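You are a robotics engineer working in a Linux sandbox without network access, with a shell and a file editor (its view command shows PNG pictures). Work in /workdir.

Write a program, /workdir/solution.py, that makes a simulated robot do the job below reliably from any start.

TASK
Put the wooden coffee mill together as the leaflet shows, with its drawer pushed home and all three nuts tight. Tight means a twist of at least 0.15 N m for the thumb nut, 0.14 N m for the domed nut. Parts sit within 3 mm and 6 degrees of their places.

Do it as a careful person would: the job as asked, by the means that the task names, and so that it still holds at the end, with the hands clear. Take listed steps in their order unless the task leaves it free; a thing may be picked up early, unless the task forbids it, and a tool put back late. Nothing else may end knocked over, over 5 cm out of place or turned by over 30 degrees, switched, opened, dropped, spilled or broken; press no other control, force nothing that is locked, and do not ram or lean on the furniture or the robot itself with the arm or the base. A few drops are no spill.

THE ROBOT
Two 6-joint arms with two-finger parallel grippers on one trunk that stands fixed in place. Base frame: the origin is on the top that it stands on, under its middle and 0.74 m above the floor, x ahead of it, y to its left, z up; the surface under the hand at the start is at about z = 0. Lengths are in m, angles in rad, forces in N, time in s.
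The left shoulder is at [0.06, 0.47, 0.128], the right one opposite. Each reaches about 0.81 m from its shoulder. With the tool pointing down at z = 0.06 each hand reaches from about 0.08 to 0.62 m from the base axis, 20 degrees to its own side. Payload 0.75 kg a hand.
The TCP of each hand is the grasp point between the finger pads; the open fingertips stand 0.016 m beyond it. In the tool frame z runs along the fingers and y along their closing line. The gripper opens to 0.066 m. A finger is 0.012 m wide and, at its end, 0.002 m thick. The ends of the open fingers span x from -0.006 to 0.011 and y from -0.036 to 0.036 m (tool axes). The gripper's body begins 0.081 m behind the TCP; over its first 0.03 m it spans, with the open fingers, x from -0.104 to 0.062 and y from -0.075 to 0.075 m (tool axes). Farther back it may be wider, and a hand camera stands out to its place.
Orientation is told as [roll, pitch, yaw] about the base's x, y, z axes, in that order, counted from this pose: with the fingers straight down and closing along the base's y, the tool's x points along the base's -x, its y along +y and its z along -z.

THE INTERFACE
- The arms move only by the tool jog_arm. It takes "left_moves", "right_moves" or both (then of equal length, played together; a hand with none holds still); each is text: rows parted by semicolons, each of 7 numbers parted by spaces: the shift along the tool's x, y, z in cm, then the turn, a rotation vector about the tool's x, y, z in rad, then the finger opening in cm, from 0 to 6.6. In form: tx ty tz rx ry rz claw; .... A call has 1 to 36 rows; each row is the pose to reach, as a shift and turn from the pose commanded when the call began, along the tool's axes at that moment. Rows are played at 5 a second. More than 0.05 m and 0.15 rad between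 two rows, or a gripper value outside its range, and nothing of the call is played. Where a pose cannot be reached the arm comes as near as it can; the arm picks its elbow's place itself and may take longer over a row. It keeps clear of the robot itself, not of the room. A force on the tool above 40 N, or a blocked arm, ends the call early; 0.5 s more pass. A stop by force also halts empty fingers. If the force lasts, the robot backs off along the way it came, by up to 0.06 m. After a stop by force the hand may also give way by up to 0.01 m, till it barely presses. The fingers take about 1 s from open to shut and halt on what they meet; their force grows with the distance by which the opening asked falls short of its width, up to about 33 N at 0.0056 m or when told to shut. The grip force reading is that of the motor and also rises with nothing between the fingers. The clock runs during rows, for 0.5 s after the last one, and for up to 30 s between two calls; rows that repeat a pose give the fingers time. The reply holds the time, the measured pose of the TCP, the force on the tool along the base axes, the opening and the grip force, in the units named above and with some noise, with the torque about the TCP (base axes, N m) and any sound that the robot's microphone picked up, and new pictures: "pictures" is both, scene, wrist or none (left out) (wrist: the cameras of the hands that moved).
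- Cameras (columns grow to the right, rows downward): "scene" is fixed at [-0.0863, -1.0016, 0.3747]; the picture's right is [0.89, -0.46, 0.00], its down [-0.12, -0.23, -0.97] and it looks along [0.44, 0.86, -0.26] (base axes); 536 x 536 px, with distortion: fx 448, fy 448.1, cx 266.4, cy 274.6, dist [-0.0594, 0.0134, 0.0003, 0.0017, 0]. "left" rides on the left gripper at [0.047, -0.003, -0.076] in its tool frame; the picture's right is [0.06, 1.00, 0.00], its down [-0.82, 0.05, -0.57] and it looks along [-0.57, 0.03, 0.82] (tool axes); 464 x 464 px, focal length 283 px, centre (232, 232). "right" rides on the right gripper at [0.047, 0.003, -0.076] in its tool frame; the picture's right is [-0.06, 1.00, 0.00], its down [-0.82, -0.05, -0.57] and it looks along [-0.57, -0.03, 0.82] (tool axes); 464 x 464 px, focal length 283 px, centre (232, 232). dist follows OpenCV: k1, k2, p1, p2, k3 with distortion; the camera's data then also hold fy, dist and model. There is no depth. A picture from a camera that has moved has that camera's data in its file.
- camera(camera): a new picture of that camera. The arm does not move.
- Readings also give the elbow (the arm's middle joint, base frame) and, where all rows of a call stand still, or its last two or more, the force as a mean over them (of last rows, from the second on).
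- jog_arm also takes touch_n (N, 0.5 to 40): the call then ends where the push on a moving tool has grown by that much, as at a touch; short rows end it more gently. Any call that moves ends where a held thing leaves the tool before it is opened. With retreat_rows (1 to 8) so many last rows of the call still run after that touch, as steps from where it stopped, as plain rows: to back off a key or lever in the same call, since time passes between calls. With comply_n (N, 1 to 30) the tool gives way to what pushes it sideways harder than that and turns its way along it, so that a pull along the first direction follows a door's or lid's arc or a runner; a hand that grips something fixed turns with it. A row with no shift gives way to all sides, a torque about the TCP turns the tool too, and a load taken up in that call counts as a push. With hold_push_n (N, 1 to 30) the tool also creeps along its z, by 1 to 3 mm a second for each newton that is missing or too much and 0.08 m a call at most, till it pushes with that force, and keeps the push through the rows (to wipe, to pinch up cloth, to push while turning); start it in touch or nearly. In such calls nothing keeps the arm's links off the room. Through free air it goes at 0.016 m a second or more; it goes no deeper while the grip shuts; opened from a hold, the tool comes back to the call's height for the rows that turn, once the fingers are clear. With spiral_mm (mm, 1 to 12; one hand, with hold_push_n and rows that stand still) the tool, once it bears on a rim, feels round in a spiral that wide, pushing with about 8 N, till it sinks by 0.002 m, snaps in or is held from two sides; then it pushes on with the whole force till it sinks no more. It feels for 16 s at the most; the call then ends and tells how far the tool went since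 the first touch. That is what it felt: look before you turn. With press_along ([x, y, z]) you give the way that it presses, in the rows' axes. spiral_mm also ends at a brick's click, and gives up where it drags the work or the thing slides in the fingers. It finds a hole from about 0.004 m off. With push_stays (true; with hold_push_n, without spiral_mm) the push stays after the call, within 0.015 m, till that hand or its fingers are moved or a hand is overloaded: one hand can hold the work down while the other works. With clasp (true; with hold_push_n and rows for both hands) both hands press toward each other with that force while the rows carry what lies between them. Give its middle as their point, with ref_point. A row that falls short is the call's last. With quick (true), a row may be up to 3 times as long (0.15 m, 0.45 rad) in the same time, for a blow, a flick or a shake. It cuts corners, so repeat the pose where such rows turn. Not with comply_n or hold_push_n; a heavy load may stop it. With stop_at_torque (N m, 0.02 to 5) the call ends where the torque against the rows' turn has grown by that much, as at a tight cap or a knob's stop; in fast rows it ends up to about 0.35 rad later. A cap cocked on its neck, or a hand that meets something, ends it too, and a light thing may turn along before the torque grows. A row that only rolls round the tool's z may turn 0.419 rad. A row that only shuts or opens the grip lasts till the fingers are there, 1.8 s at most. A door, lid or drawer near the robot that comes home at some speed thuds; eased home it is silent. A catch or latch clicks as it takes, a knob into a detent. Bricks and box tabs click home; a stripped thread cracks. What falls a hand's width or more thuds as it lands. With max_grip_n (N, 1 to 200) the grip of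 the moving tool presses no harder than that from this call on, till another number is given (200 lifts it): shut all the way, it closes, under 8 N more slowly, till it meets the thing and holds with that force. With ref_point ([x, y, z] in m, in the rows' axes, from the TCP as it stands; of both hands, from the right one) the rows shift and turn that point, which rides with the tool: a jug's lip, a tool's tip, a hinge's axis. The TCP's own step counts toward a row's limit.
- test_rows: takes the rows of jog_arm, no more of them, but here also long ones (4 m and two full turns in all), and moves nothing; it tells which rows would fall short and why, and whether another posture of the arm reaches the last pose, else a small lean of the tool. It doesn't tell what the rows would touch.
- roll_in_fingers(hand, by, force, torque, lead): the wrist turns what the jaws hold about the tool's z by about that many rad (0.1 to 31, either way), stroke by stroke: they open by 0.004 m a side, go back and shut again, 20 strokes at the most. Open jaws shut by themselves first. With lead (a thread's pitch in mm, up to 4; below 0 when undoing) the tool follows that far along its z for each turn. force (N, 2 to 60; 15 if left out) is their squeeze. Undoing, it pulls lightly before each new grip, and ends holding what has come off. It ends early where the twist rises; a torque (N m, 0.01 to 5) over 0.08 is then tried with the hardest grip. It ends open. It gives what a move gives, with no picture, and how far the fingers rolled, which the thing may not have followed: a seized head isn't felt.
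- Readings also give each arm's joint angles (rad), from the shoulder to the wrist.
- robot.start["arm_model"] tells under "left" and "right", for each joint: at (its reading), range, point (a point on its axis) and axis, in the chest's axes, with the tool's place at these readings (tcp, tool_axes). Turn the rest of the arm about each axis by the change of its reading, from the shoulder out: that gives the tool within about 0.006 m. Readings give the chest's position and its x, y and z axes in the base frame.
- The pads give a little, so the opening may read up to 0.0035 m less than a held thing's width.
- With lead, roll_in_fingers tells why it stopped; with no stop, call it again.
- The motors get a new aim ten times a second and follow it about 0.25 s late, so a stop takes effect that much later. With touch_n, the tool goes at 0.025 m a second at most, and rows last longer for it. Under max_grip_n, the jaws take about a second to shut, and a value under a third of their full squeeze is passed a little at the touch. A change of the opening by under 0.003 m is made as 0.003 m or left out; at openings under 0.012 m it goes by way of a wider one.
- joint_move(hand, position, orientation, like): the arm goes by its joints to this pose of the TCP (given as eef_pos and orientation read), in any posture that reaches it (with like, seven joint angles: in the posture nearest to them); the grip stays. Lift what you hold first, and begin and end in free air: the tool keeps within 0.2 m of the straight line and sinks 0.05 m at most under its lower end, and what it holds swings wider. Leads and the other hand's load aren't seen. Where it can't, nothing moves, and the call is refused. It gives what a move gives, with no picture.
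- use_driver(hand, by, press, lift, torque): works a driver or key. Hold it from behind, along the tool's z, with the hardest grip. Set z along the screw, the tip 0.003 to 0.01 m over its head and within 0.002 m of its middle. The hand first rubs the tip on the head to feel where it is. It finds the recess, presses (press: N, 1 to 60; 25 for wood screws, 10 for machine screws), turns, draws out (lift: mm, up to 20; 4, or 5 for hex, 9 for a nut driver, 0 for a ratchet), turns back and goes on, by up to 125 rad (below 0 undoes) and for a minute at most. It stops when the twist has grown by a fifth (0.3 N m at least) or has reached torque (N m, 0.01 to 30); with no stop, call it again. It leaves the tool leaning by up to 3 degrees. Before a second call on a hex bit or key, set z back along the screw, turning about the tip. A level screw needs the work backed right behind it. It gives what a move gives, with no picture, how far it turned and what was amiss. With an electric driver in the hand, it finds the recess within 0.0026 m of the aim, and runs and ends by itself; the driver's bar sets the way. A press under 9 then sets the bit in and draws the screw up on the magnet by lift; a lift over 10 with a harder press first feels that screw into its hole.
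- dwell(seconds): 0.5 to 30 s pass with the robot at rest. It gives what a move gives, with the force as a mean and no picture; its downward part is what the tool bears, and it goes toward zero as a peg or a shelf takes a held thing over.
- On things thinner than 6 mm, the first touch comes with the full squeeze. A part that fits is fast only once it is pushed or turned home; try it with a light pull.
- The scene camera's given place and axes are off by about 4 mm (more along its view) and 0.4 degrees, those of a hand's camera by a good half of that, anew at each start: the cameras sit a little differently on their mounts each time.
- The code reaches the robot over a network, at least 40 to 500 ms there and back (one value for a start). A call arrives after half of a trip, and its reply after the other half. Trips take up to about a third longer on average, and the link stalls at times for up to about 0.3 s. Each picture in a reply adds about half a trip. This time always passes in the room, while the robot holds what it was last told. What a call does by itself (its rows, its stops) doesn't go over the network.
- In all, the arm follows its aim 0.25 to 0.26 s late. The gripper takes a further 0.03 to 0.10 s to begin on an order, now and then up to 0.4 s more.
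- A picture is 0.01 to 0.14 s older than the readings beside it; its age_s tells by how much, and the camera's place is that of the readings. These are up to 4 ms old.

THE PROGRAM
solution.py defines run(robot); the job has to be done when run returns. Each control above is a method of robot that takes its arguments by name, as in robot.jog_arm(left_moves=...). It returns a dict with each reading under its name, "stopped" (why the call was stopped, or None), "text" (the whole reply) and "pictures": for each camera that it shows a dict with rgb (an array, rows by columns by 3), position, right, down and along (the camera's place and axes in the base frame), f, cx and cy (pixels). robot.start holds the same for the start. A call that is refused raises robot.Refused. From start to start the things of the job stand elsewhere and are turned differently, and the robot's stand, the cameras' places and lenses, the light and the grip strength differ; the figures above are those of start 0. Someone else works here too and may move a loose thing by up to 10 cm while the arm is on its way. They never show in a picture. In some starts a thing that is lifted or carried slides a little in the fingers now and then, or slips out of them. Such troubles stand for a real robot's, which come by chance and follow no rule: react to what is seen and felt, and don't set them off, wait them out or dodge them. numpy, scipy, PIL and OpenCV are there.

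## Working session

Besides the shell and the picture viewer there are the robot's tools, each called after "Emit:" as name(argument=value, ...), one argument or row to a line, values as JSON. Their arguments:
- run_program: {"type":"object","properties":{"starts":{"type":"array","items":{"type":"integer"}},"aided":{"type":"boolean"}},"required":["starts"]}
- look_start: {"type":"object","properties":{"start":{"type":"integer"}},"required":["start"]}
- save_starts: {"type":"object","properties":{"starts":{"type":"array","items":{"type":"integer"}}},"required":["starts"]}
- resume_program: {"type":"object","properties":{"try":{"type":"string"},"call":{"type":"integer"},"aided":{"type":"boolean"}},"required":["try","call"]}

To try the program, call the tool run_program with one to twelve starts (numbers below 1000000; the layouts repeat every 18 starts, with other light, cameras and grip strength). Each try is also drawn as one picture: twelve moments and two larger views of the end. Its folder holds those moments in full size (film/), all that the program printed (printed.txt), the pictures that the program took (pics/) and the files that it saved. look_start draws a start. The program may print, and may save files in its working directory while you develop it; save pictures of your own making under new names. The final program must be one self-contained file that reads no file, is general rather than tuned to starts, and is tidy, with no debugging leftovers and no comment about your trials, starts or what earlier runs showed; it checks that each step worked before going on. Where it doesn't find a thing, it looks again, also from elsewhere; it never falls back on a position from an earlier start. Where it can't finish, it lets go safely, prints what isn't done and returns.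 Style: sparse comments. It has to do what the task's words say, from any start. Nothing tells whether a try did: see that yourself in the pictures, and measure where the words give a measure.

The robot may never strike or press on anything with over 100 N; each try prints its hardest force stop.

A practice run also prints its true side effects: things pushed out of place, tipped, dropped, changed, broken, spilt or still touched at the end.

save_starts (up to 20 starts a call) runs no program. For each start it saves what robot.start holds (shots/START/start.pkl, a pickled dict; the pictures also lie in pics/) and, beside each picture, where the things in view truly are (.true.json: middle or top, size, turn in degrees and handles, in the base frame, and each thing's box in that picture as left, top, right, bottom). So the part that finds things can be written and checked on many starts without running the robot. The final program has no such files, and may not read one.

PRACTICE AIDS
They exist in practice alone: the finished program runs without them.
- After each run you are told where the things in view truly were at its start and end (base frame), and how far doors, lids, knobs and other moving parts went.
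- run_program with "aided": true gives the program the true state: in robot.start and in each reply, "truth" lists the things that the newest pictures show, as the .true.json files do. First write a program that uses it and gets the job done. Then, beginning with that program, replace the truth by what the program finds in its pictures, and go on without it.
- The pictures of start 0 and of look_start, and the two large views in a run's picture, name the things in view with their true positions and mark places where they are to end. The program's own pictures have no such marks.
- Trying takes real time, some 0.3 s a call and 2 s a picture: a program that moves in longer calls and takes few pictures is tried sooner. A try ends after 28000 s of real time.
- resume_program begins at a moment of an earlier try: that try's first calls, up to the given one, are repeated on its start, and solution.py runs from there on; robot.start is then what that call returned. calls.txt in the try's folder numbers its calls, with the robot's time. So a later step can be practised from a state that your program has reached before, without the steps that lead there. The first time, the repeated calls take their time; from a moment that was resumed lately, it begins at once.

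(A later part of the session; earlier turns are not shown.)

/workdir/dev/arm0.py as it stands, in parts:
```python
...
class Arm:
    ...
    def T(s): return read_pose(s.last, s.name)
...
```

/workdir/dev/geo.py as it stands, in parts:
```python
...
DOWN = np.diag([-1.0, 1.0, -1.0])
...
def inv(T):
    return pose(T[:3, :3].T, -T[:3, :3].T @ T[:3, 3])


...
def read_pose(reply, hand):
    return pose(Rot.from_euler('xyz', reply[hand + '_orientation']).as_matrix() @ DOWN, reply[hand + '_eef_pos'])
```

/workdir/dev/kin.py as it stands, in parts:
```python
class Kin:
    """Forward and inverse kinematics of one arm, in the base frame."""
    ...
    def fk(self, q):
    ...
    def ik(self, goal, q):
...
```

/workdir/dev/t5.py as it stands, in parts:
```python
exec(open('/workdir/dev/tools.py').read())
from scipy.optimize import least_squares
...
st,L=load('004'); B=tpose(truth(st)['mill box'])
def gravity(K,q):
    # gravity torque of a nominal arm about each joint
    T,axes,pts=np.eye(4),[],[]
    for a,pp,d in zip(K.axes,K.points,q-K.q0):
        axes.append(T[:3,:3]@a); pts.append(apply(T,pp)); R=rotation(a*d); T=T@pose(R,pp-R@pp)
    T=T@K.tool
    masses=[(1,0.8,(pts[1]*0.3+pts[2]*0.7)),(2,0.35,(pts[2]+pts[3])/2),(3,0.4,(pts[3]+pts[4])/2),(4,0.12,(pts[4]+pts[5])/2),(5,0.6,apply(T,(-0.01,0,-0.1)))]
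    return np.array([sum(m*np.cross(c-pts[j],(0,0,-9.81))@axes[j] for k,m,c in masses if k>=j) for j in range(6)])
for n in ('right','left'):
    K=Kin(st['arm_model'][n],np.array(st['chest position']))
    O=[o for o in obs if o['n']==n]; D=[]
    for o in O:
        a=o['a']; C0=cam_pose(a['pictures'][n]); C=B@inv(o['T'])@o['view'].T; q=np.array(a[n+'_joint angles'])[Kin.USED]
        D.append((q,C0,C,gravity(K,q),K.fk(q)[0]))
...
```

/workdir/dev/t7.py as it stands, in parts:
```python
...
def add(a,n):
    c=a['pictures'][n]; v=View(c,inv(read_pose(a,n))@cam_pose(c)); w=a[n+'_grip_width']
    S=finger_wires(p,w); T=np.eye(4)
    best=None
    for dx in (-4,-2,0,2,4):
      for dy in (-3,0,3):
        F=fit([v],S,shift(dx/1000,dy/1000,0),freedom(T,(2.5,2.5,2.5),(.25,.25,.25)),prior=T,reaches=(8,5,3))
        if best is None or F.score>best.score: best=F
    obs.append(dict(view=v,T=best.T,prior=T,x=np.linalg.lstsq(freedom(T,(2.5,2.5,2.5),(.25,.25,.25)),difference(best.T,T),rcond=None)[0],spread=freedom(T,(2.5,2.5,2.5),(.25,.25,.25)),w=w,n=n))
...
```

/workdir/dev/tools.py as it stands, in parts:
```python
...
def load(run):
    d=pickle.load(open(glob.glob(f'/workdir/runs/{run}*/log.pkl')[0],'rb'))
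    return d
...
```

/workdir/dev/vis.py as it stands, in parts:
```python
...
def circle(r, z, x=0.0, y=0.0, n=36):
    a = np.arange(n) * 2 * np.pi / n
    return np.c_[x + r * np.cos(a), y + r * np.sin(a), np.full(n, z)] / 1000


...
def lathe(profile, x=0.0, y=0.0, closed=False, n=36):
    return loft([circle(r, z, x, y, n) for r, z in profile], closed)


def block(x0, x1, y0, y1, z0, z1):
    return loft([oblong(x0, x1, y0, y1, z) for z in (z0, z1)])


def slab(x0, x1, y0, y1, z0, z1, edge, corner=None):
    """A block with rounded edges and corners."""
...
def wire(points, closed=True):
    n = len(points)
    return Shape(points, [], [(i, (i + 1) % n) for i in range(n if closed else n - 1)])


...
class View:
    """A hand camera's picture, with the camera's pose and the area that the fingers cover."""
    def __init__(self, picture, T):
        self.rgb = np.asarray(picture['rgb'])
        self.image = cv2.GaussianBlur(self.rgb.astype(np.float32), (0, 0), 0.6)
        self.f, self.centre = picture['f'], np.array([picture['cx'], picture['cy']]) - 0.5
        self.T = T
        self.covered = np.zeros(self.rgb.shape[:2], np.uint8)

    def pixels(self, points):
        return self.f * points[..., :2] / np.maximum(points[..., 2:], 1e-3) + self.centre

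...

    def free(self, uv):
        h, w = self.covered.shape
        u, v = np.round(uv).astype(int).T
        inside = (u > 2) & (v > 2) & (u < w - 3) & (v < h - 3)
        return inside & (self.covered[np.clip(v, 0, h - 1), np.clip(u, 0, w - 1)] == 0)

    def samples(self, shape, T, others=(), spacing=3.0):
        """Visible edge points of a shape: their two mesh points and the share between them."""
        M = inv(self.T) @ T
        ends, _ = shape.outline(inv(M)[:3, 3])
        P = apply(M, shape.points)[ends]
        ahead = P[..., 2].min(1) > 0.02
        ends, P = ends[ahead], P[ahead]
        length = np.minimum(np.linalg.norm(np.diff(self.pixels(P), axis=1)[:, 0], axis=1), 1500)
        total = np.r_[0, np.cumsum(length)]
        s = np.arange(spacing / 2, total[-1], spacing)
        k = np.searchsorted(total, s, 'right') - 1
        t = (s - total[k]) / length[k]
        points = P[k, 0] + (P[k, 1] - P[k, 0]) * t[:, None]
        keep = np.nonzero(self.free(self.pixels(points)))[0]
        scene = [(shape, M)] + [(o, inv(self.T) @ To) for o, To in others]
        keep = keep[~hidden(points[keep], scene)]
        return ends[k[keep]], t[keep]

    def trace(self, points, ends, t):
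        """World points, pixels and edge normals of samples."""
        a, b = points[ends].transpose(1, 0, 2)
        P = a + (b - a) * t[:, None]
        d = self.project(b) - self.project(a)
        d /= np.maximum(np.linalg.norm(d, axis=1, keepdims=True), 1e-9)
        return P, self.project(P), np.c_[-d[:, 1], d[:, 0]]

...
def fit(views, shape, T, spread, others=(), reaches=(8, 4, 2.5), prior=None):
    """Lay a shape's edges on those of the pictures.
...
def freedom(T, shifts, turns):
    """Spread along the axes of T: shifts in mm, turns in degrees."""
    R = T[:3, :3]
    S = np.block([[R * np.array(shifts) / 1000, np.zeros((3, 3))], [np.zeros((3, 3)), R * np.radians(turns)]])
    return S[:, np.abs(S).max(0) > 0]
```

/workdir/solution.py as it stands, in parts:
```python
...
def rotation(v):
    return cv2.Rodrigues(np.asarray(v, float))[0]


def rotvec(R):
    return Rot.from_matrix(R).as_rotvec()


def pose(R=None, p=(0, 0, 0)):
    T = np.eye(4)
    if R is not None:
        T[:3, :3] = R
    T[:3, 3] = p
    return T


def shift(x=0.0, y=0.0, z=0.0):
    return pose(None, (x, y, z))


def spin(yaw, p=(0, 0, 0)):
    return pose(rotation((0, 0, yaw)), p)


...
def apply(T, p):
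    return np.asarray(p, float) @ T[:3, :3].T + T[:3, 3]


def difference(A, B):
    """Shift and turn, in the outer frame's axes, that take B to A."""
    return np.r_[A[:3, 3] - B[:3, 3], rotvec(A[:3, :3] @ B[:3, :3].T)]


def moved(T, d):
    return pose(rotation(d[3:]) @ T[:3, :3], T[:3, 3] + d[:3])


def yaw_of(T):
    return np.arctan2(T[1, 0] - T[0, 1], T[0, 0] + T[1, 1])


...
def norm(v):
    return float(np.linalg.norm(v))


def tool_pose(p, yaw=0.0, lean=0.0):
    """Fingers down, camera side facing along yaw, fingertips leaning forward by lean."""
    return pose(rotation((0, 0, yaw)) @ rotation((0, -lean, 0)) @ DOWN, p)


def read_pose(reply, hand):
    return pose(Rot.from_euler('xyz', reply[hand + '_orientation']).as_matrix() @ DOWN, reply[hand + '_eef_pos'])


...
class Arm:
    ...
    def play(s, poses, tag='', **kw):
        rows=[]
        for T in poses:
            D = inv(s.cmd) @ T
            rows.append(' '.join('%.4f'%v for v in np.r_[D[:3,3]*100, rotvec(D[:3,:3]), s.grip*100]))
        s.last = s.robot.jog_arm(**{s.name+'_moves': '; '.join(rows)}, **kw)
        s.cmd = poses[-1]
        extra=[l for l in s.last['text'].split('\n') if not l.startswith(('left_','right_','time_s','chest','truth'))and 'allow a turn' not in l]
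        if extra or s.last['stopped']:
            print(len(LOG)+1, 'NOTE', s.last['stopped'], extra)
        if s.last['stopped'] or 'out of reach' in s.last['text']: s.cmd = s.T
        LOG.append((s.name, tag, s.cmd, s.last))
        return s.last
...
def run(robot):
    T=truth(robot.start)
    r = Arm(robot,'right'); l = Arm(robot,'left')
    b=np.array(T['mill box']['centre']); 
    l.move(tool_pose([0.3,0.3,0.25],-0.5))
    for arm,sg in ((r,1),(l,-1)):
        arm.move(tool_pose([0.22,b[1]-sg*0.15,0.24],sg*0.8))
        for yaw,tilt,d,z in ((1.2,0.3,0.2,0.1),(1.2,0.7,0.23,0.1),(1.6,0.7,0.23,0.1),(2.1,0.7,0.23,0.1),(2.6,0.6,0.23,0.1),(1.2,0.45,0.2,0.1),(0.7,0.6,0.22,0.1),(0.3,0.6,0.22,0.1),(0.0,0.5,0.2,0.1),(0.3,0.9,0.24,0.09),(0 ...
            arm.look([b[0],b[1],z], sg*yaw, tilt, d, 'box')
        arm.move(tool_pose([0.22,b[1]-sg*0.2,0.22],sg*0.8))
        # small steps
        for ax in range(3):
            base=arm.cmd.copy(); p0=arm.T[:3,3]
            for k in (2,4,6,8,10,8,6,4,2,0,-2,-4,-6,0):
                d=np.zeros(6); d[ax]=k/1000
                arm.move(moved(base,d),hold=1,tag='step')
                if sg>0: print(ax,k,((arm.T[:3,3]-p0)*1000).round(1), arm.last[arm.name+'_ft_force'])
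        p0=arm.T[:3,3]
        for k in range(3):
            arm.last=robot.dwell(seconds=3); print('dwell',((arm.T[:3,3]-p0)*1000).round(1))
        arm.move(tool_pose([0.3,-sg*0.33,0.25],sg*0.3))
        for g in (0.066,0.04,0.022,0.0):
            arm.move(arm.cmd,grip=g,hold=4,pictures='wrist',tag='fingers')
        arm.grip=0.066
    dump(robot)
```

View /workdir/v/a.png

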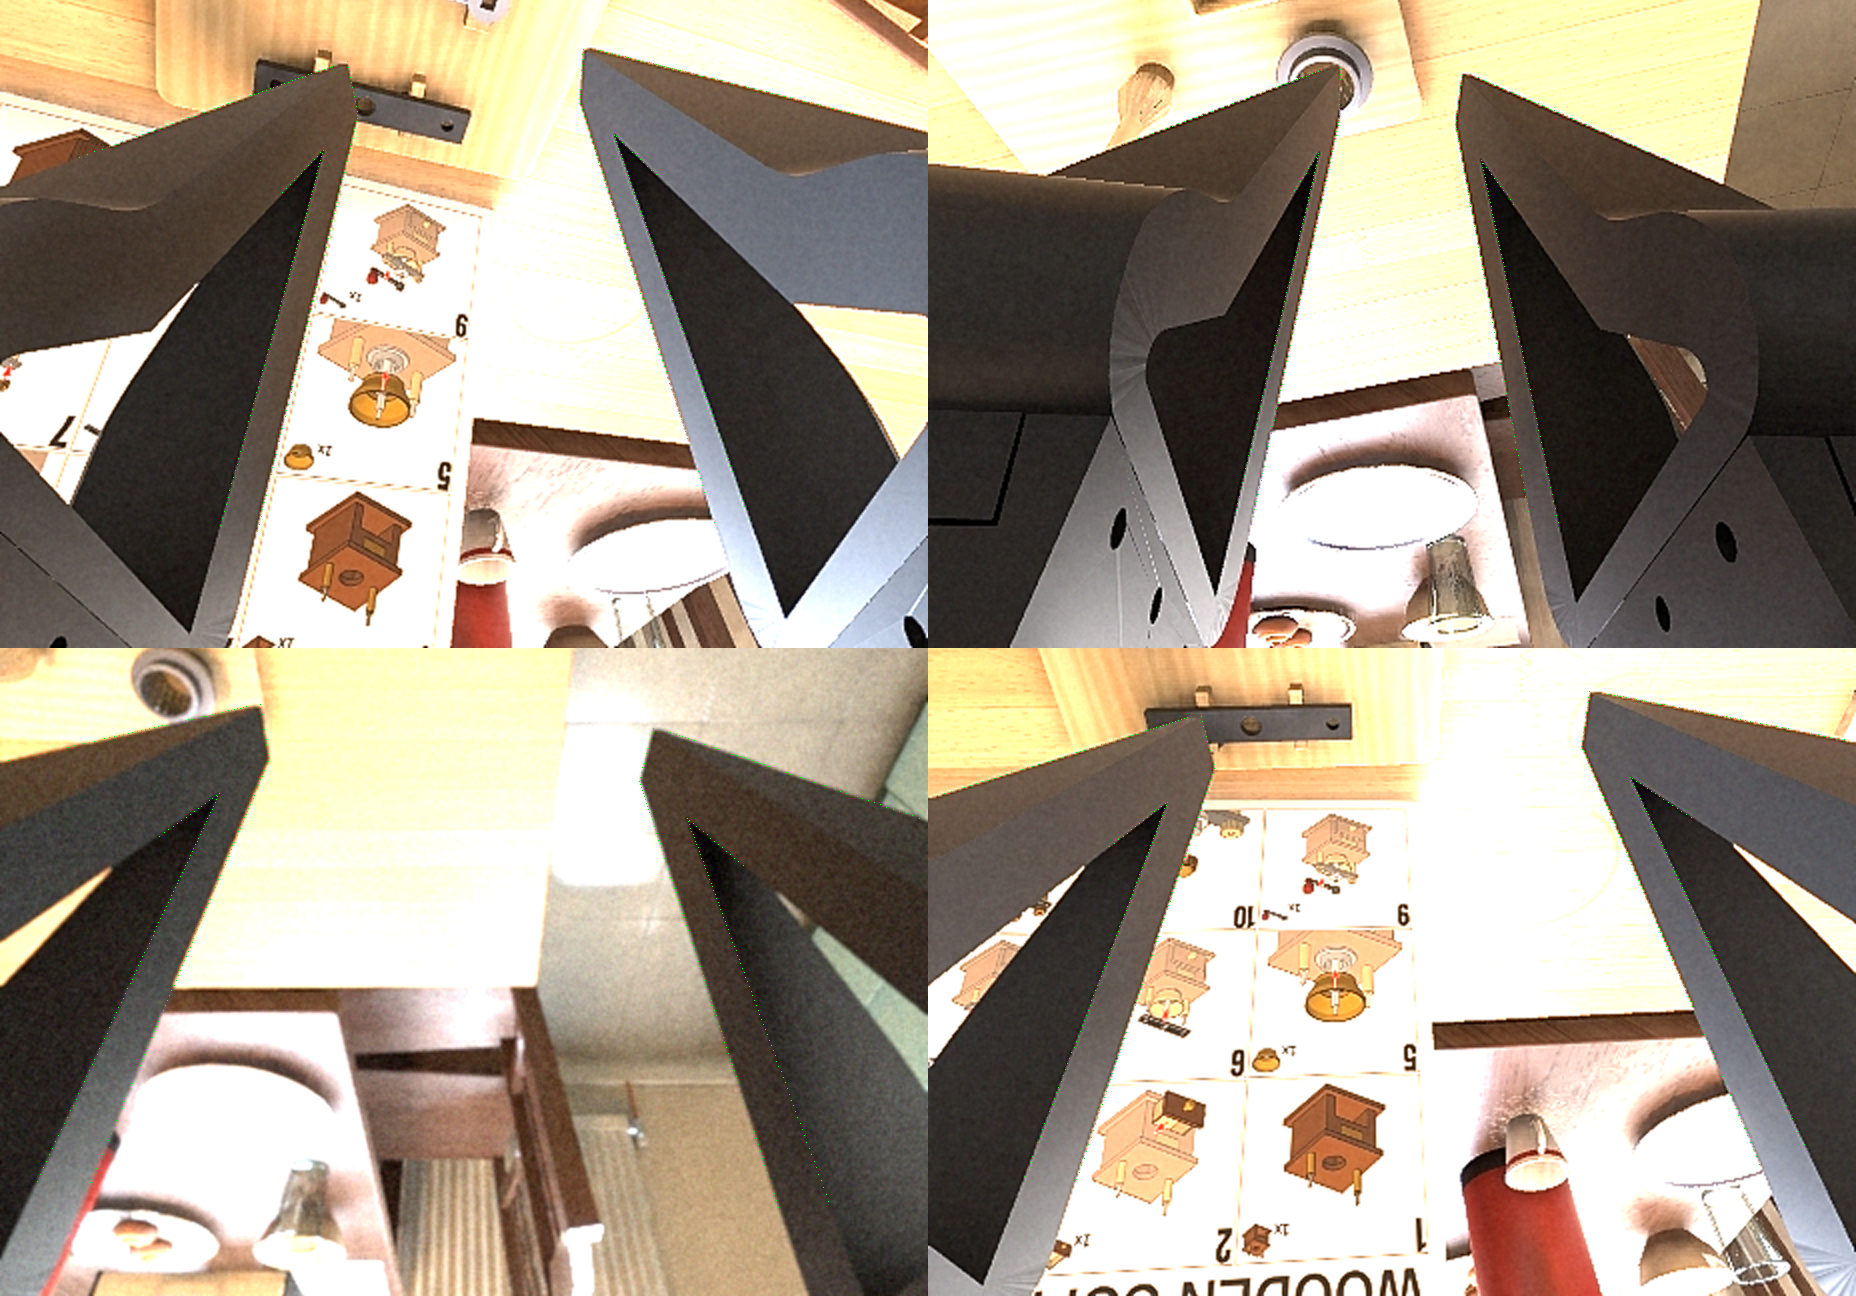

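```bash
cd /workdir; cat > dev/t8.py <<'EOF'
exec(open('/workdir/dev/tools.py').read())
src=open('dev/t5.py').read(); exec(src[src.index('def gravity'):src.index("for n in ('right'")])
st,L=load('004')
for n in ('right','left'):
    K=Kin(st['arm_model'][n],np.array(st['chest position']))
    E=read_pose(st,n); E0=E.copy(); E0[:3,:3]=DOWN
    rows=[]; qp=None
    for nn,tag,cmd,a in L:
        if nn!=n: continue
        q=K.ik(read_pose(a,n),np.array(a[n+'_joint angles'])[Kin.USED])[0]; qc=K.ik(E0@inv(E)@cmd,q)[0]
        J=K.fk(q)[1]; F=a.get(n+'_mean force',a[n+'_ft_force'])
        tau=J.T@np.r_[F,a[n+'_torque']]
        rows.append((q-qc,tau,gravity(K,q),q-(qp if qp is not None else q))); qp=q
    lag,tau,g,dq=(np.array(x) for x in zip(*rows))
    for j in range(6):
        A=np.c_[tau[:,j],g[:,j],np.ones(len(g))]; c=np.linalg.lstsq(A,lag[:,j],rcond=None)[0]
        big=np.abs(dq[:,j])>0.02
        A2=np.c_[np.sign(dq[:,j]),np.ones(len(g)),g[:,j]][big]; c2=np.linalg.lstsq(A2,lag[big,j],rcond=None)[0];c3=np.linalg.lstsq(A2,tau[big,j],rcond=None)[0]
        print(n,j+1,'lag~tau,g,1',c,'res',(A@c-lag[:,j]).std().round(4),'sd',lag[:,j].std().round(4),'| lag~sign',c2,(A2@c2-lag[big,j]).std().round(4),'tau~sign',c3,(A2@c3-tau[big,j]).std().round(3))
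    if n=='right':
        for i in list(range(0,16))+list(range(16,32)): print(i,(dq[i]*1000).round(),(lag[i]*1000).round(1),tau[i].round(2),g[i,1].round(1))
EOF
python3 dev/t8.py
```

```text
right 1 lag~tau,g,1 [0.0039 0.     0.0025] res 0.0026 sd 0.0028 | lag~sign [-0.0021  0.0029  0.    ] 0.0028 tau~sign [-0.0608  0.2167  0.    ] 0.312
right 2 lag~tau,g,1 [-0.0044  0.0018  0.0005] res 0.0103 sd 0.0107 | lag~sign [-0.0165 -0.0131  0.0043] 0.0039 tau~sign [ 0.3015  1.1784 -0.1035] 0.445
right 3 lag~tau,g,1 [ 0.0029 -0.0111  0.0368] res 0.0033 sd 0.0069 | lag~sign [-0.0067  0.0352 -0.0102] 0.0025 tau~sign [-2.8404  7.84   -2.3209] 0.529
right 4 lag~tau,g,1 [-0.0011  0.0164 -0.0059] res 0.0024 sd 0.0027 | lag~sign [-0.0011 -0.0087  0.0219] 0.0043 tau~sign [-0.007  -0.0453 -0.7599] 0.04
right 5 lag~tau,g,1 [-0.0018  0.0071  0.0044] res 0.0044 sd 0.0048 | lag~sign [-0.0059  0.0066  0.0107] 0.0025 tau~sign [ 1.2398 -0.2986 -0.9734] 1.131
right 6 lag~tau,g,1 [0.0123 1.2756 0.0025] res 0.0045 sd 0.0045 | lag~sign [-0.0036  0.0024  0.5391] 0.0058 tau~sign [-0.0056 -0.0075 -9.5374] 0.041
0 [0. 0. 0. 0. 0. 0.] [ 0.1 -4.8 -2.2 -3.6  6.7  4. ] [-0.12 -0.96 -1.26  0.01 -0.31  0.  ] 4.1
1 [ 144.  601. -682.   -1.  391. -254.] [ 1.2 -3.2  7.  -6.9 -1.   5.7] [-0.04  1.02  3.06 -0.01  1.88  0.03] 7.2
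2 [   8. -472.  682.   -7. -582.    5.] [ 2.3 29.1 -9.2 -8.9 11.   4.8] [-0.25 -0.02 -2.8  -0.09 -1.7  -0.04] 4.9
3 [-121.    1.  -15.   47.    6. -527.] [ 3.   2.  10.3 -8.8 -1.2  5.1] [ 0.16  1.04  2.   -0.    0.7   0.03] 4.9
4 [-107.  124. -172.   39.   81. -611.] [ 1.4 -3.8  6.4 -7.8  1.5 -0.7] [ 0.29  0.8   2.45 -0.04  1.55  0.01] 5.6
5 [  36.  199. -318.  -92.  159. -457.] [ 1.8 -1.2  5.9 -9.1 -0.9  2. ] [-0.17  1.03  3.39  0.    2.15  0.06] 6.6
6 [ 184.   -7.  102.    9.   79. 1583.] [ 0.7 27.5 -7.9 -8.8  0.3 -0.9] [-0.14 -0.34 -2.96 -0.18 -2.41  0.01] 6.5
7 [  91. -147.  185.    4. -174.  590.] [ 1.3 29.6 -4.7 -6.7  9.4 -1.8] [-0.1  -0.21 -3.33  0.03 -2.14 -0.05] 5.8
8 [  44.   52. -110.    0.   26.  443.] [ 0.1 -2.2  3.4 -8.5  4.1 -4. ] [-0.17  0.92  3.28 -0.12  1.88 -0.04] 6.1
9 [ -65.  114. -132.   94.   44.  239.] [  5.7  -6.4  10.1 -11.6  -0.    1.2] [ 0.33  1.14  3.53 -0.09  2.17  0.01] 6.7
10 [ 295. -211.  416. -384. -278.   50.] [ 0.6 30.7 -7.1 -3.4 15.3 -1.9] [ 0.4  -0.03 -3.03 -0.22 -1.93 -0.  ] 5.5
11 [  99. -127.  373. -246. -305.   95.] [-0.1 25.9 -3.2 -2.2 14.2  0.8] [ 0.63  0.38 -2.42 -0.23 -1.53  0.03] 4.6
12 [  98.  -21.  257. -362. -180.  334.] [ 1.2 20.1 -0.3  2.7 13.7 -6.1] [ 0.84  0.42 -2.13 -0.33 -1.21  0.07] 4.1
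13 [-282. -294.  256.  110. -411. -638.] [ 3.1 14.1 -5.2 -3.9 14.7 -2.4] [ 0.74  0.37 -2.07 -0.22 -0.98 -0.04] 2.6
14 [ -252.   -47.  -253.   752.   321. -1062.] [ 14.4  10.9   6.6 -20.4   6.   24.5] [ 0.2   1.61  1.7   0.01  0.14 -0.07] 2.8
15 [-254.   91. -365.   35.  739.  121.] [ 3.5 -9.7 10.9 -5.  -4.7 -1.2] [ 0.13  0.31  2.42 -0.02  1.03 -0.05] 3.2
16 [-3.  2. -4. -1.  1.  1.] [  5.9 -11.7  10.9  -6.2  -3.5   5.2] [0.17 0.6  2.48 0.04 0.87 0.  ] 3.2
17 [-8.  6. -7.  1.  3. -6.] [ 3.9 -9.6  7.6 -4.9 -0.5  5.1] [0.41 0.41 2.51 0.23 1.01 0.02] 3.2
18 [-4.  6. -7.  0.  1. -4.] [ 5.8 -6.9  4.1 -4.9  0.3  7. ] [0.27 0.27 2.58 0.15 1.19 0.04] 3.3
19 [-8.  4. -2.  0.  0. -8.] [ 3.3 -6.9  5.5 -4.5  0.9  4.5] [0.18 0.21 2.39 0.08 1.27 0.06] 3.3
20 [-4.  3. -2.  0. -0. -4.] [ 5.1 -7.8  6.7 -4.5  0.5  6.3] [0.23 0.44 2.23 0.13 1.13 0.02] 3.3
21 [-0.  0. -0.  0. -0. -0.] [-0.8 -3.8  2.8 -4.5  0.4  0.4] [ 0.07 -0.03  0.78 -0.04  0.53 -0.04] 3.3
22 [ 6. -0. -0. -0.  0.  4.] [ 0.1 -0.4 -0.9 -4.5  0.7 -0.7] [-0.28 -0.18 -0.76 -0.28 -0.37 -0.05] 3.3
23 [ 5. -1.  2. -0. -1.  5.] [-0.7  2.1 -2.3 -4.5 -0.3 -1.4] [-0.27 -0.22 -0.97 -0.23 -0.67  0.01] 3.3
24 [ 6.  1. -1.  0.  2.  6.] [-0.1  6.8 -6.9 -4.1  1.5 -0.9] [-0.17 -0.37 -1.54 -0.19 -0.91 -0.04] 3.3
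25 [ 6. -0.  4. -0. -1.  6.] [ 0.1 10.2 -6.5 -4.6  0.9 -0.6] [-0.19 -0.32 -2.03 -0.23 -1.23 -0.02] 3.3
26 [7. 0. 1. 0. 1. 7.] [ 1.5 14.  -8.9 -4.2  1.4  0.7] [-0.35  0.03 -1.79 -0.32 -1.51 -0.04] 3.3
27 [ 4. -2.  4.  1. -1.  4.] [-0.4 15.9 -8.  -2.8  0.5 -1.2] [-0.29 -0.02 -2.48 -0.22 -1.87 -0.03] 3.3
28 [ 6.  1.  0. -1.  3.  6.] [ -0.6  20.5 -11.   -3.9   3.3  -1.4] [-0.49  0.01 -2.67 -0.45 -2.04 -0.05] 3.3
29 [-12.  -1.   1.  -0.  -1. -10.] [ 5.5  8.9  0.4 -4.3  2.4  6.7] [ 0.05  0.1  -1.05  0.06 -0.9   0.04] 3.3
30 [-0. -0. -1.  0.  1. -0.] [ 1.6  3.4  5.1 -4.2  3.2  2.8] [ 0.06  0.56  1.13 -0.01  0.23 -0.02] 3.3
31 [ 1. -1. -2.  0. -1.  0.] [-1.7 -3.4  8.7 -4.   2.3 -0.5] [-0.33  0.69  2.13 -0.28  0.74 -0.03] 3.3
left 1 lag~tau,g,1 [0.0042 0.     0.004 ] res 0.0033 sd 0.0035 | lag~sign [-0.0031  0.0032  0.    ] 0.0017 tau~sign [-0.1252  0.2472  0.    ] 0.366
left 2 lag~tau,g,1 [-0.0058  0.0019  0.0061] res 0.0106 sd 0.0116 | lag~sign [-0.0158 -0.0124  0.0048] 0.0036 tau~sign [ 0.446   1.4966 -0.1123] 0.64
left 3 lag~tau,g,1 [ 0.0023 -0.0094  0.0305] res 0.0045 sd 0.0073 | lag~sign [-0.0032 -0.0103  0.0029] 0.0056 tau~sign [-3.2807  5.0561 -1.4441] 0.919
left 4 lag~tau,g,1 [-0.0022  0.0437 -0.0084] res 0.0026 sd 0.004 | lag~sign [ 0.0014 -0.0083  0.0496] 0.0058 tau~sign [ 0.0256 -0.0207 -0.9455] 0.087
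left 5 lag~tau,g,1 [-0.0008  0.0254  0.0095] res 0.0035 sd 0.0039 | lag~sign [-0.0018  0.0099  0.0236] 0.0044 tau~sign [ 1.1593 -0.3179  2.5086] 2.096
left 6 lag~tau,g,1 [0.0256 1.0828 0.0041] res 0.0045 sd 0.0046 | lag~sign [-0.0017  0.0032  2.388 ] 0.0061 tau~sign [0.0071 0.0175 8.4001] 0.05
```

```bash
cd /workdir; cat > dev/kin.py <<'EOF'
class Chain:
    """Kinematics of one arm in the base frame, with the errors found by calibration."""
    USED = [0, 1, 3, 4, 5, 6]
    # One-sigma errors: joint offsets, give under gravity, shift and turn of the foot, and of the camera mount.
    SIGMA = np.r_[0.03, 0.02, 0.03, 0.06, 0.06, 0.06, 0, 0.002, 0.004, 0.02, 0.02, 0,
                  [0.002] * 3, 0.004, 0.004, 0, [0.002] * 3, [0.004] * 3]

    def __init__(self, model, chest):
        self.q0 = np.array(model['at'])[self.USED]
        self.lo, self.hi = np.array(model['range'])[self.USED].T
        self.points = np.array(model['point'])[self.USED] + chest
        axes = np.array(model['axis'])[self.USED]
        self.axes = axes / np.linalg.norm(axes, axis=1, keepdims=True)
        self.tool = pose(Rot.from_matrix(np.array(model['tool_axes']).T).as_matrix(), np.array(model['tcp']) + chest)
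        self.shoulder = self.points[1]
        self.errors = np.zeros(len(self.SIGMA))

    def links(self, q):
        T, axes, points = np.eye(4), [], []
        for axis, point, angle in zip(self.axes, self.points, q - self.q0):
            axes.append(T[:3, :3] @ axis)
            points.append(apply(T, point))
            R = rotation(axis * angle)
            T = T @ pose(R, point - R @ point)
        return T @ self.tool, np.array(axes), np.array(points)

    def read(self, q):
        return self.links(q)[0]

    def gravity(self, q):
        T, axes, p = self.links(q)
        centres = np.array([0.3 * p[1] + 0.7 * p[2], *(p[2:5] + p[3:]) / 2, apply(T, (-0.01, 0, -0.1))])
        weights = np.outer([0.8, 0.35, 0.4, 0.12, 0.6], (0, 0, -9.81))
        return np.array([0] + [np.cross(centres[j - 1:] - p[j], weights[j - 1:]).sum(0) @ axes[j] for j in range(1, 6)])

    def true(self, q):
        e = self.errors
        T = self.read(q + e[:6] + e[6:12] * self.gravity(q))
        R = rotation(e[15:18])
        return pose(R, e[12:15] + self.shoulder - R @ self.shoulder) @ T

    def jacobian(self, q, point):
        _, axes, points = self.links(q)
        return np.hstack([np.cross(axes, point - points), axes]).T

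    def solve(self, goal, q, forward=None, margin=0.0):
        """Joint readings that put the tool at goal, and whether there are any."""
        forward = forward or self.true
        for _ in range(40):
            e = difference(goal, forward(q))
            if np.abs(e).max() < 1e-5:
                break
            J = self.jacobian(q, self.read(q)[:3, 3])
            dq = np.linalg.solve(J.T @ J + 1e-5 * np.eye(6), J.T @ e)
            q = np.clip(q + dq * min(1, 0.4 / np.abs(dq).max()), self.lo + margin, self.hi - margin)
        return q, np.abs(e).max() < 2e-4


EOF
cat > dev/arm.py <<'EOF'
class Trouble(Exception):
    """A step went wrong and may be tried again."""


class Arm:
    """One hand: moves in true coordinates, makes up for joint friction and takes pictures."""

    def __init__(self, robot, name):
        self.robot, self.name = robot, name
        self.side = 1 if name == 'left' else -1
        self.chain = Chain(robot.start['arm_model'][name], np.array(robot.start['chest position']))
        camera = robot.start['pictures'][name]
        axes = Rot.from_matrix(np.array([camera['right'], camera['down'], camera['along']]).T).as_matrix()
        self.given_mount = inv(read_pose(robot.start, name)) @ pose(axes, camera['position'])
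        self.opening = OPEN
        self.slack = np.zeros(6)
        self.note(robot.start)

    @property
    def mount(self):
        return moved(self.given_mount, self.chain.errors[18:])

    @property
    def T(self):
        return self.chain.true(self.q)

    def note(self, reply):
        self.reply = reply
        joints = np.array(reply[self.name + '_joint angles'])[Chain.USED]
        self.q = self.chain.solve(read_pose(reply, self.name), joints, self.chain.read)[0]
        self.width = reply[self.name + '_grip_width']
        self.force = np.array(reply[self.name + '_ft_force'])

    def friction(self, q):
        load = abs(self.chain.gravity(q)[1])
        return np.array([0.002, 0.002 + 0.002 * load, 0.005, 0.002, 0.003, 0.002])

    def command(self, q, slack):
        """The pose to ask for so that the joints come to rest at q with their springs stretched by slack."""
        sag = np.array([0, -0.002, 0, 0, 0, 0]) * self.chain.gravity(q)
        return self.chain.read(q + slack + sag)

    def play(self, aims, contact=False, **options):
        """Send rows of (joint angles, slack)."""
        origin, before = inv(self.command(self.q, self.slack)), self.q
        rows = []
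        for q, slack in aims:
            D = origin @ self.command(q, slack)
            rows.append(' '.join('%.4f' % v for v in np.r_[D[:3, 3] * 100, rotvec(D[:3, :3]), self.opening * 100]))
        self.note(self.robot.jog_arm(**{self.name + '_moves': '; '.join(rows)}, **options))
        q, slack = aims[-1]
        band = self.friction(self.q)
        if self.reply['stopped'] or 'out of reach' in self.reply['text']:
            self.slack = np.zeros(6)
            return False
        self.slack = q + slack - self.q
        if not contact:
            sliding = (np.abs(self.q - before) > 0.004) & (np.abs(slack) > 0.9 * band)
            self.slack = np.where(sliding, np.sign(slack) * band, np.clip(self.slack, -band, band))
        return True

    def line(self, goal, step=0.03, start=None):
        """Joint angles along the straight line to goal, or None where the arm can't follow it."""
        q = self.q if start is None else start
        T = self.chain.true(q)
        d = difference(goal, T)
        n = int(np.ceil(max(norm(d[:3]) / step, norm(d[3:]) / min(0.11, 8 * step), 1e-6)))
        path = [q]
        for k in range(1, n + 1):
            q, ok = self.chain.solve(moved(T, d * k / n), q, margin=0.03)
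            if not ok:
                return None
            path.append(q)
        return path

    def follow(self, path, hold=1, **options):
        aims = []
        for a, b in zip(path, path[1:]):
            aims.append((b, self.friction(b) * np.clip((b - a) / 0.0008, -1, 1)))
        while len(aims) > 32:
            if not self.play(aims[:28], contact=True):
                return False
            aims = aims[28:]
        return self.play(aims + aims[-1:] * hold, **options)

    def move(self, goal, step=0.03, **options):
        path = self.line(goal, step)
        if path is None:
            raise Trouble('the %s hand cannot reach there' % self.name)
        if not self.follow(path, **options):
            raise Trouble('the %s hand was stopped: %s' % (self.name, self.reply['stopped'] or 'out of reach'))

    def settle(self, goal, within=0.0004, tries=5, step=0.03):
        for _ in range(tries):
            e = difference(goal, self.T)
            if norm(e[:3]) < within and norm(e[3:]) < 15 * within:
                break
            self.move(goal, step)
        self.relax()

    def relax(self, hold=1):
        self.play([(self.q, np.zeros(6))] * hold)

    def grip(self, opening, **options):
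        self.opening = opening
        self.play([(self.q, self.slack)] * 3, contact=True, **options)

    def look(self):
        reply = self.robot.camera(camera=self.name)
        if self.name + '_eef_pos' in reply:
            self.note(reply)
        view = View(reply['pictures'][self.name], self.T @ self.mount)
        view.q, view.width, view.tool = self.q, self.width, self.T
        view.cover(finger_areas(self.width), inv(self.mount))
        return view

    def aimed(self, target, yaw, tilt, distance):
        """The tool pose from which the camera looks at target, tilt away from straight down."""
        T = tool_pose((0, 0, 0), yaw, tilt - CAMERA_TILT)
        camera = T @ self.mount
        return shift(*(np.array(target) - distance * camera[:3, 2] - camera[:3, 3])) @ T

    def bearing(self, p):
        return np.arctan2(*(np.array(p[:2]) - self.chain.shoulder[:2])[::-1])

    def can_reach(self, goal):
        seed = self.chain.solve(tool_pose((0.3, 0.25 * self.side, 0.15)), self.chain.q0)[0]
        return self.chain.solve(goal, seed, margin=0.06)[1]


class Calibration:
    """Finds both arms' errors from sightings of things that stand upright at a known height."""

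    def __init__(self, arms):
        self.arms, self.sightings, self.marks, self.fingers = arms, [], [], {}
        self.covariance = np.eye(len(Chain.SIGMA) * len(arms))

    def new_mark(self, T):
        self.marks.append(T)
        return len(self.marks) - 1

    def camera_jacobian(self, arm, q, point):
        """How the errors, in sigmas, move what the camera sees at point."""
        J = arm.chain.jacobian(q, point)
        tool = arm.chain.true(q)
        blocks = [J, J * arm.chain.gravity(q)]
        for R, pivot in ((np.eye(3), arm.chain.shoulder), (tool[:3, :3], (tool @ arm.mount)[:3, 3])):
            blocks.append(np.block([[R, np.cross(R.T, point - pivot).T], [np.zeros((3, 3)), R]]))
        return np.hstack(blocks) * Chain.SIGMA

    def doubt(self, arm, q, point):
        n, k = len(Chain.SIGMA), self.arms.index(arm)
        J = self.camera_jacobian(arm, q, point)
        return J @ self.covariance[k * n:k * n + n, k * n:k * n + n] @ J.T

    def add(self, arm, view, found, mark):
        floor = np.diag(np.r_[[0.0003] * 3, [0.002] * 3] ** 2)
        weight = np.linalg.cholesky(np.linalg.inv(4 * found.covariance + floor)).T
        self.sightings.append((arm, view.q, inv(view.T) @ found.T, weight, mark))

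    def solve(self):
        n = len(Chain.SIGMA)
        first = n * len(self.arms)
        size = first + 3 * len(self.marks)
        scale = np.maximum(Chain.SIGMA, 1e-9)
        for _ in range(4):
            H = np.diag(np.r_[np.ones(first), np.ones(size - first) * 1e-2])
            g = np.r_[np.concatenate([arm.chain.errors / scale for arm in self.arms]), np.zeros(size - first)]
            for k, arm in enumerate(self.arms):
                if arm.name in self.fingers:
                    offset, weight = self.fingers[arm.name]
                    J, part = weight * Chain.SIGMA[18:], slice(k * n + 18, k * n + n)
                    H[part, part] += J.T @ J
                    g[part] += J.T @ weight @ (arm.chain.errors[18:] - offset)
            self.misfit = []
            for arm, q, seen, weight, mark in self.sightings:
                T, k = arm.chain.true(q) @ arm.mount @ seen, self.arms.index(arm)
                r = weight @ difference(T, self.marks[mark])
                J = np.zeros((6, size))
                J[:, k * n:k * n + n] = weight @ self.camera_jacobian(arm, q, T[:3, 3])
                J[:, first + 3 * mark:first + 3 * mark + 3] = -weight[:, [0, 1, 5]]
                self.misfit.append(norm(r))
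                trust = 1 if _ < 2 else 1 / (1 + (norm(r) / 5) ** 2)
                H += trust * J.T @ J
                g += trust * J.T @ r
            step = -np.linalg.solve(H, g)
            for k, arm in enumerate(self.arms):
                arm.chain.errors = arm.chain.errors + step[k * n:k * n + n] * Chain.SIGMA
            for m, (x, y, turn) in enumerate(step[first:].reshape(-1, 3)):
                self.marks[m] = moved(self.marks[m], np.array([x, y, 0, 0, 0, turn]))
        self.covariance = np.linalg.inv(H)[:first, :first]


EOF
cat > dev/parts0.py <<'EOF'
OPEN = 0.066
CAMERA_TILT = 0.607
BOX = (slab(-66, 66, -67, 67, 0, 10, 2.7) + block(-54.8, 54.8, -54.8, 54.8, 10, 85) + block(-62.9, 62.9, -62.9, 62.9, 85, 95)
       + wire(circle(20.7, 95)))
for _x in (-50, 50): BOX = BOX + lathe([(6.9, 95), (6.9, 134), (2.9, 134), (2.9, 152), (2, 153)], _x, n=24)
BOX = BOX + wire(np.array([(-37.1, -55, 10), (-37.1, -55, 48.2), (37.1, -55, 48.2), (37.1, -55, 10)]) / 1000, False)


def finger_areas(width):
    """Convex sets of points, in the tool frame, that hold the fingers."""
    blade = [(9.7, -0.3, 15), (-0.9, -0.2, 15.2), (-25, 6.3, -51), (9.7, 2.5, 15), (23, 30, -48), (0, 30, -60)]
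    root = [(31.7, 4.5, -50), (32.5, 25, -50), (32, 60, -52), (20, 6, -66), (20, 60, -66)]
    return [(np.array(p) + (0, width * 500, 0)) * (1, side, 1) / 1000 for p in (blade, root) for side in (1, -1)]


EOF
python3 - <<'EOF'
s=open('/workdir/dev/vis.py').read()
s=s.replace('''    def free(self, uv):''','''    def cover(self, areas, T):
        for points in areas:
            uv = np.clip(self.pixels(apply(T, points)), -3000, 3000)
            cv2.fillConvexPoly(self.covered, cv2.convexHull(np.round(uv).astype(np.int32)), 1)
        self.covered = cv2.dilate(self.covered, np.ones((7, 7), np.uint8))

    def edge_maps(self):
        """Edge strength in eight directions, spread by a few pixels."""
        if self.maps is None:
            gx, gy = (cv2.Sobel(self.image, cv2.CV_32F, *d) / 8 for d in ((1, 0), (0, 1)))
            floor = 8 + 0.25 * self.image.mean(2)
            maps = []
            for a in np.arange(8) * np.pi / 8:
                across, along = (np.linalg.norm(gx * np.cos(b) + gy * np.sin(b), axis=2) for b in (a, a + np.pi / 2))
                g = np.maximum(across - along, 0) ** 2
                g = (g / (g + floor)).astype(np.float32)
                g = cv2.GaussianBlur(cv2.dilate(g, np.ones((3, 3))), (0, 0), 1.2) - 0.5 * cv2.GaussianBlur(g, (0, 0), 6)
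                g[self.covered > 0] = 0.15
                maps.append(np.pad(g[1:-1, 1:-1], 1, constant_values=0.15))
            self.maps = np.array(maps)
        return self.maps

    def free(self, uv):''')
s=s.replace("        self.covered = np.zeros(self.rgb.shape[:2], np.uint8)\n","        self.covered = np.zeros(self.rgb.shape[:2], np.uint8)\n        self.maps = None\n")
s=s.replace("def samples(self, shape, T, others=(), spacing=3.0):","def samples(self, shape, T, others=(), spacing=3.0, everywhere=False):")
s=s.replace("keep = np.nonzero(self.free(self.pixels(points)))[0]","keep = np.nonzero(self.free(self.pixels(points)) | everywhere)[0]")
s+='''def search(view, shape, T, radius, turns=(0.0,), keep=4):
    """The best places for a shape within radius of T and turned about the vertical, as (score, pose) pairs."""
    maps = view.edge_maps()
    step = 2.5 * norm(T[:3, 3] - view.T[:3, 3]) / view.f
    line = np.arange(-int(radius / step), int(radius / step) + 1) * step
    grid = np.stack([*np.meshgrid(line, line), np.zeros((len(line),) * 2)], -1).reshape(-1, 3)
    offsets = (grid @ view.T[:3, :3]).astype(np.float32)
    found = []
    for turn in turns:
        Tt = moved(T, np.array([0, 0, 0, 0, 0, turn]))
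        P, _, normals = view.trace(apply(Tt, shape.points), *view.samples(shape, Tt, everywhere=True))
        if len(P) < 10:
            continue
        some = np.linspace(0, len(P) - 1, min(len(P), 120)).astype(int)
        bins = np.round(np.arctan2(*normals[some].T[::-1]) * 8 / np.pi).astype(int) % 8
        uv = view.pixels(apply(inv(view.T), P[some]).astype(np.float32) + offsets[:, None])
        u, v = np.clip(uv + 0.5, 0, len(maps[0]) - 1).astype(int).transpose(2, 0, 1)
        scores = maps[bins, v, u].mean(1).reshape(len(line), -1)
        peaks = np.nonzero((scores == cv2.dilate(scores, np.ones((7, 7)))).ravel())[0]
        for k in peaks[np.argsort(-scores.ravel()[peaks])[:keep]]:
            found.append((scores.ravel()[k], shift(*grid[k]) @ Tt))
    return sorted(found, key=lambda f: -f[0])[:keep]


def spread_of(covariance):
    values, vectors = np.linalg.eigh(covariance)
    return vectors * np.sqrt(np.maximum(values, 1e-14))


'''
open('/workdir/dev/vis.py','w').write(s)
EOF
cat > dev/dbg.py <<'EOF'
import pickle, time
np.set_printoptions(precision=4,suppress=True,linewidth=200)
LOG=[]; VIEWS=[]; TAG=['']
class Spy:
    def __init__(s, robot): s._r=robot; s.start=robot.start; s.Refused=robot.Refused; s.n=0; s.last=robot.start
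    def __getattr__(s,k):
        f=getattr(s._r,k)
        def g(**kw):
            a=f(**kw); s.n+=1
            if 'truth' in a: s.last=a
            extra=[l for l in a['text'].split('\n') if not l.startswith(('left_','right_','time_s','chest','truth'))and 'allow a turn' not in l]
            if (extra and k!='camera') or a['stopped']: print('  [%d] %s NOTE'%(s.n,k), a['stopped'], extra)
            LOG.append((k,kw,{x:y for x,y in a.items() if x!='pictures'}))
            return a
        return g
def truth(reply):
    T={}
    for t in reply['truth']: T[t['name'] if t['name'] not in T else t['name']+'2']=t
    return T
def tpose(t): return spin(np.radians(t['yaw']), (t['centre'][0],t['centre'][1],t['foot_top_z'][0]))
_look=Arm.look
def look(self,*a,**k):
    v=_look(self,*a,**k)
    VIEWS.append(dict(n=self.name,tag=TAG[0],call=self.robot.n,rgb=v.rgb,f=v.f,q=v.q,width=v.width,T=v.T,tool=v.tool,mount=self.mount,truth=self.robot.last.get('truth')))
    return v
Arm.look=look
def dump(robot,**more): pickle.dump(dict(start=robot.start,log=LOG,views=VIEWS,**more), open('log.pkl','wb'))
EOF
cat > dev/e1.py <<'EOF'
def run(robot):
    robot=Spy(robot); T=truth(robot.start)
    l,r=Arm(robot,'left'),Arm(robot,'right'); cal=Calibration([l,r])
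    park={a:tool_pose((0.3,0.3*a.side,0.25),-0.5*a.side) for a in (l,r)}
    l.move(park[l])
    B=tpose(T['mill box']); mark=None
    try:
      for arm in (r,l):
        TAG[0]='box'
        for dyaw,tilt,dist in ((0,0.85,0.3),(0.7,0.65,0.26),(1.4,0.6,0.24),(0,0.45,0.22),(-0.7,0.65,0.24),(-1.3,0.6,0.23),(-0.8,1.1,0.25),(0,1.2,0.27),(0.6,1.1,0.26),(0,0.7,0.2)):
            c=B[:3,3]+(0,0,0.1)
            G=arm.aimed(c,arm.bearing(c)-arm.side*dyaw,tilt,dist)
            if arm.line(G) is None: print('skip',dyaw,tilt); continue
            arm.move(G,hold=2); v=arm.look(); t0=time.time()
            if mark is None:
                cands=search(v,BOX,spin(-np.pi/2,(0.245,-0.04,0)),0.13,np.radians(np.arange(-60,61,7.5)),keep=5)
                S=spread_of(cal.doubt(arm,v.q,B[:3,3])+np.diag([0.003,0.003,0,0,0,0.06])**2)
                fits=[fit([v],BOX,c[1],S,reaches=(8,6,4,2.5)) for c in cands]
                print([(round(c[0],2),round(f.score,2)) for c,f in zip(cands,fits)])
                F=max(fits,key=lambda f:f.score); mark=cal.new_mark(spin(yaw_of(F.T),(*F.T[:2,3],0)))
            else:
                D=cal.doubt(arm,v.q,B[:3,3]); rad=3*np.sqrt(D[0,0]+D[1,1])+0.005
                cands=search(v,BOX,B,min(rad,0.07),(-0.1,0,0.1) if rad>0.03 else (0,),keep=3)
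                S=spread_of(4*D+np.diag([0.003,0.003,0.003,0.02,0.02,0.03])**2)
                F=max([fit([v],BOX,c[1],S,reaches=(8,6,4,2.5)) for c in cands],key=lambda f:f.score)
            F=fit([v],BOX,F.T,freedom(F.T,(10,10,10),(5,5,5)),reaches=(3,2.5))
            cal.add(arm,v,F,mark); cal.solve(); 
            print(arm.name,dyaw,tilt,'score %.2f'%F.score,F.count,'pred err',(difference(F.T,B)*1000).round(1),'misfit %.1f'%cal.misfit[-1],'%.1fs'%(time.time()-t0)); B=cal.marks[mark]
        print(arm.chain.errors, np.round(cal.misfit,1))
        # positioning test
        rng=np.random.default_rng(1); G=tool_pose(B[:3,3]+(0,0.06*arm.side,0.19),arm.bearing(B[:3,3]))
        for k in range(6):
            Gk=moved(G,np.r_[rng.normal(size=3)*0.003,0,0,0]); es=[]
            for i in range(4):
                arm.move(Gk); es.append((difference(arm.T,Gk)[:3]*1000).round(1))
            arm.relax(); print(*es,(difference(arm.T,Gk)*1000).round(1))
        arm.move(park[arm]); TAG[0]='fingers'
        arm.move(tool_pose((0.3,0.3*arm.side,0.22),-0.5*arm.side,-0.2))
        for g in (0.066,0.045,0.025,0.012):
            arm.grip(g); arm.look()
        arm.grip(OPEN); arm.move(park[arm])
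      print(B[:3,3],np.degrees(yaw_of(B)))
      if PARTS:
        def shots(arm,name,c,specs):
            TAG[0]=name
            for yaw,tilt,dist in specs:
                G=arm.aimed(c,yaw,tilt,dist); up=shift(0,0,max(0,SAFE[arm.name]-G[2,3]))@G
                if not arm.can_reach(G): print('skip',name,yaw,tilt); continue
                try:
                    arm.move(shift(0,0,max(0,SAFE[arm.name]-arm.T[2,3]))@arm.T); arm.move(up); arm.move(G,hold=2); arm.look()
                except Trouble as e: print(e)
        SAFE={'right':0.1,'left':0.18}
        C=lambda n:np.array(T[n]['centre'])
        shots(r,'thumb nut',C('thumb nut'),[(0.5,0.6,0.135),(1.2,1.1,0.18),(0.3,0.2,0.135)])
        shots(r,'domed nut',C('domed nut'),[(0.5,0.6,0.14),(1.7,1.1,0.18),(0.3,0.2,0.14)])
        shots(r,'notched collar',C('notched collar'),[(0.0,0.6,0.135),(0.4,1.1,0.18),(0.3,0.2,0.135)])
        shots(r,'mill crank',C('mill crank'),[(0,0.6,0.18),(0.0,1.15,0.2),(1.57,0.6,0.17),(0.3,0.2,0.17),(0.8,1.0,0.19)])
        shots(r,'shaft bridge',C('shaft bridge'),[(0,0.6,0.18),(1.57,0.6,0.15),(1.2,1.0,0.18),(0.1,1.0,0.24)])
        r.move(shift(0,0,0.08)@r.T); r.move(park[r])
        shots(l,'burr ring',C('burr ring'),[(0,0.6,0.15),(-0.9,1.1,0.2),(-0.3,0.15,0.15),(-1.4,1.1,0.19)])
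        shots(l,'grounds drawer',C('grounds drawer'),[(0,0.6,0.19),(-1.2,0.6,0.19),(-0.5,1.05,0.22),(-1.4,1.1,0.2),(-0.3,0.15,0.19),(-2.2,0.7,0.19)])
        shots(l,'brass hopper',C('brass hopper'),[(-0.9,0.6,0.16),(-0.3,1.1,0.2),(-0.9,0.2,0.16),(-0.9,1.15,0.21)])
        shots(l,'burr shaft',C('burr shaft'),[(-0.7,1.1,0.19),(-0.2,1.25,0.2),(-0.7,0.7,0.23),(-1.2,1.25,0.22)])
    finally:
        dump(robot,errors={a.name:a.chain.errors for a in (l,r)},box=B,sightings=[(a.name,q,s,w,m) for a,q,s,w,m in cal.sightings])
PARTS=True
EOF
cat dev/{geo,vis,parts0,kin,arm,dbg,e1}.py > solution.py
```

```text
(no output)
```

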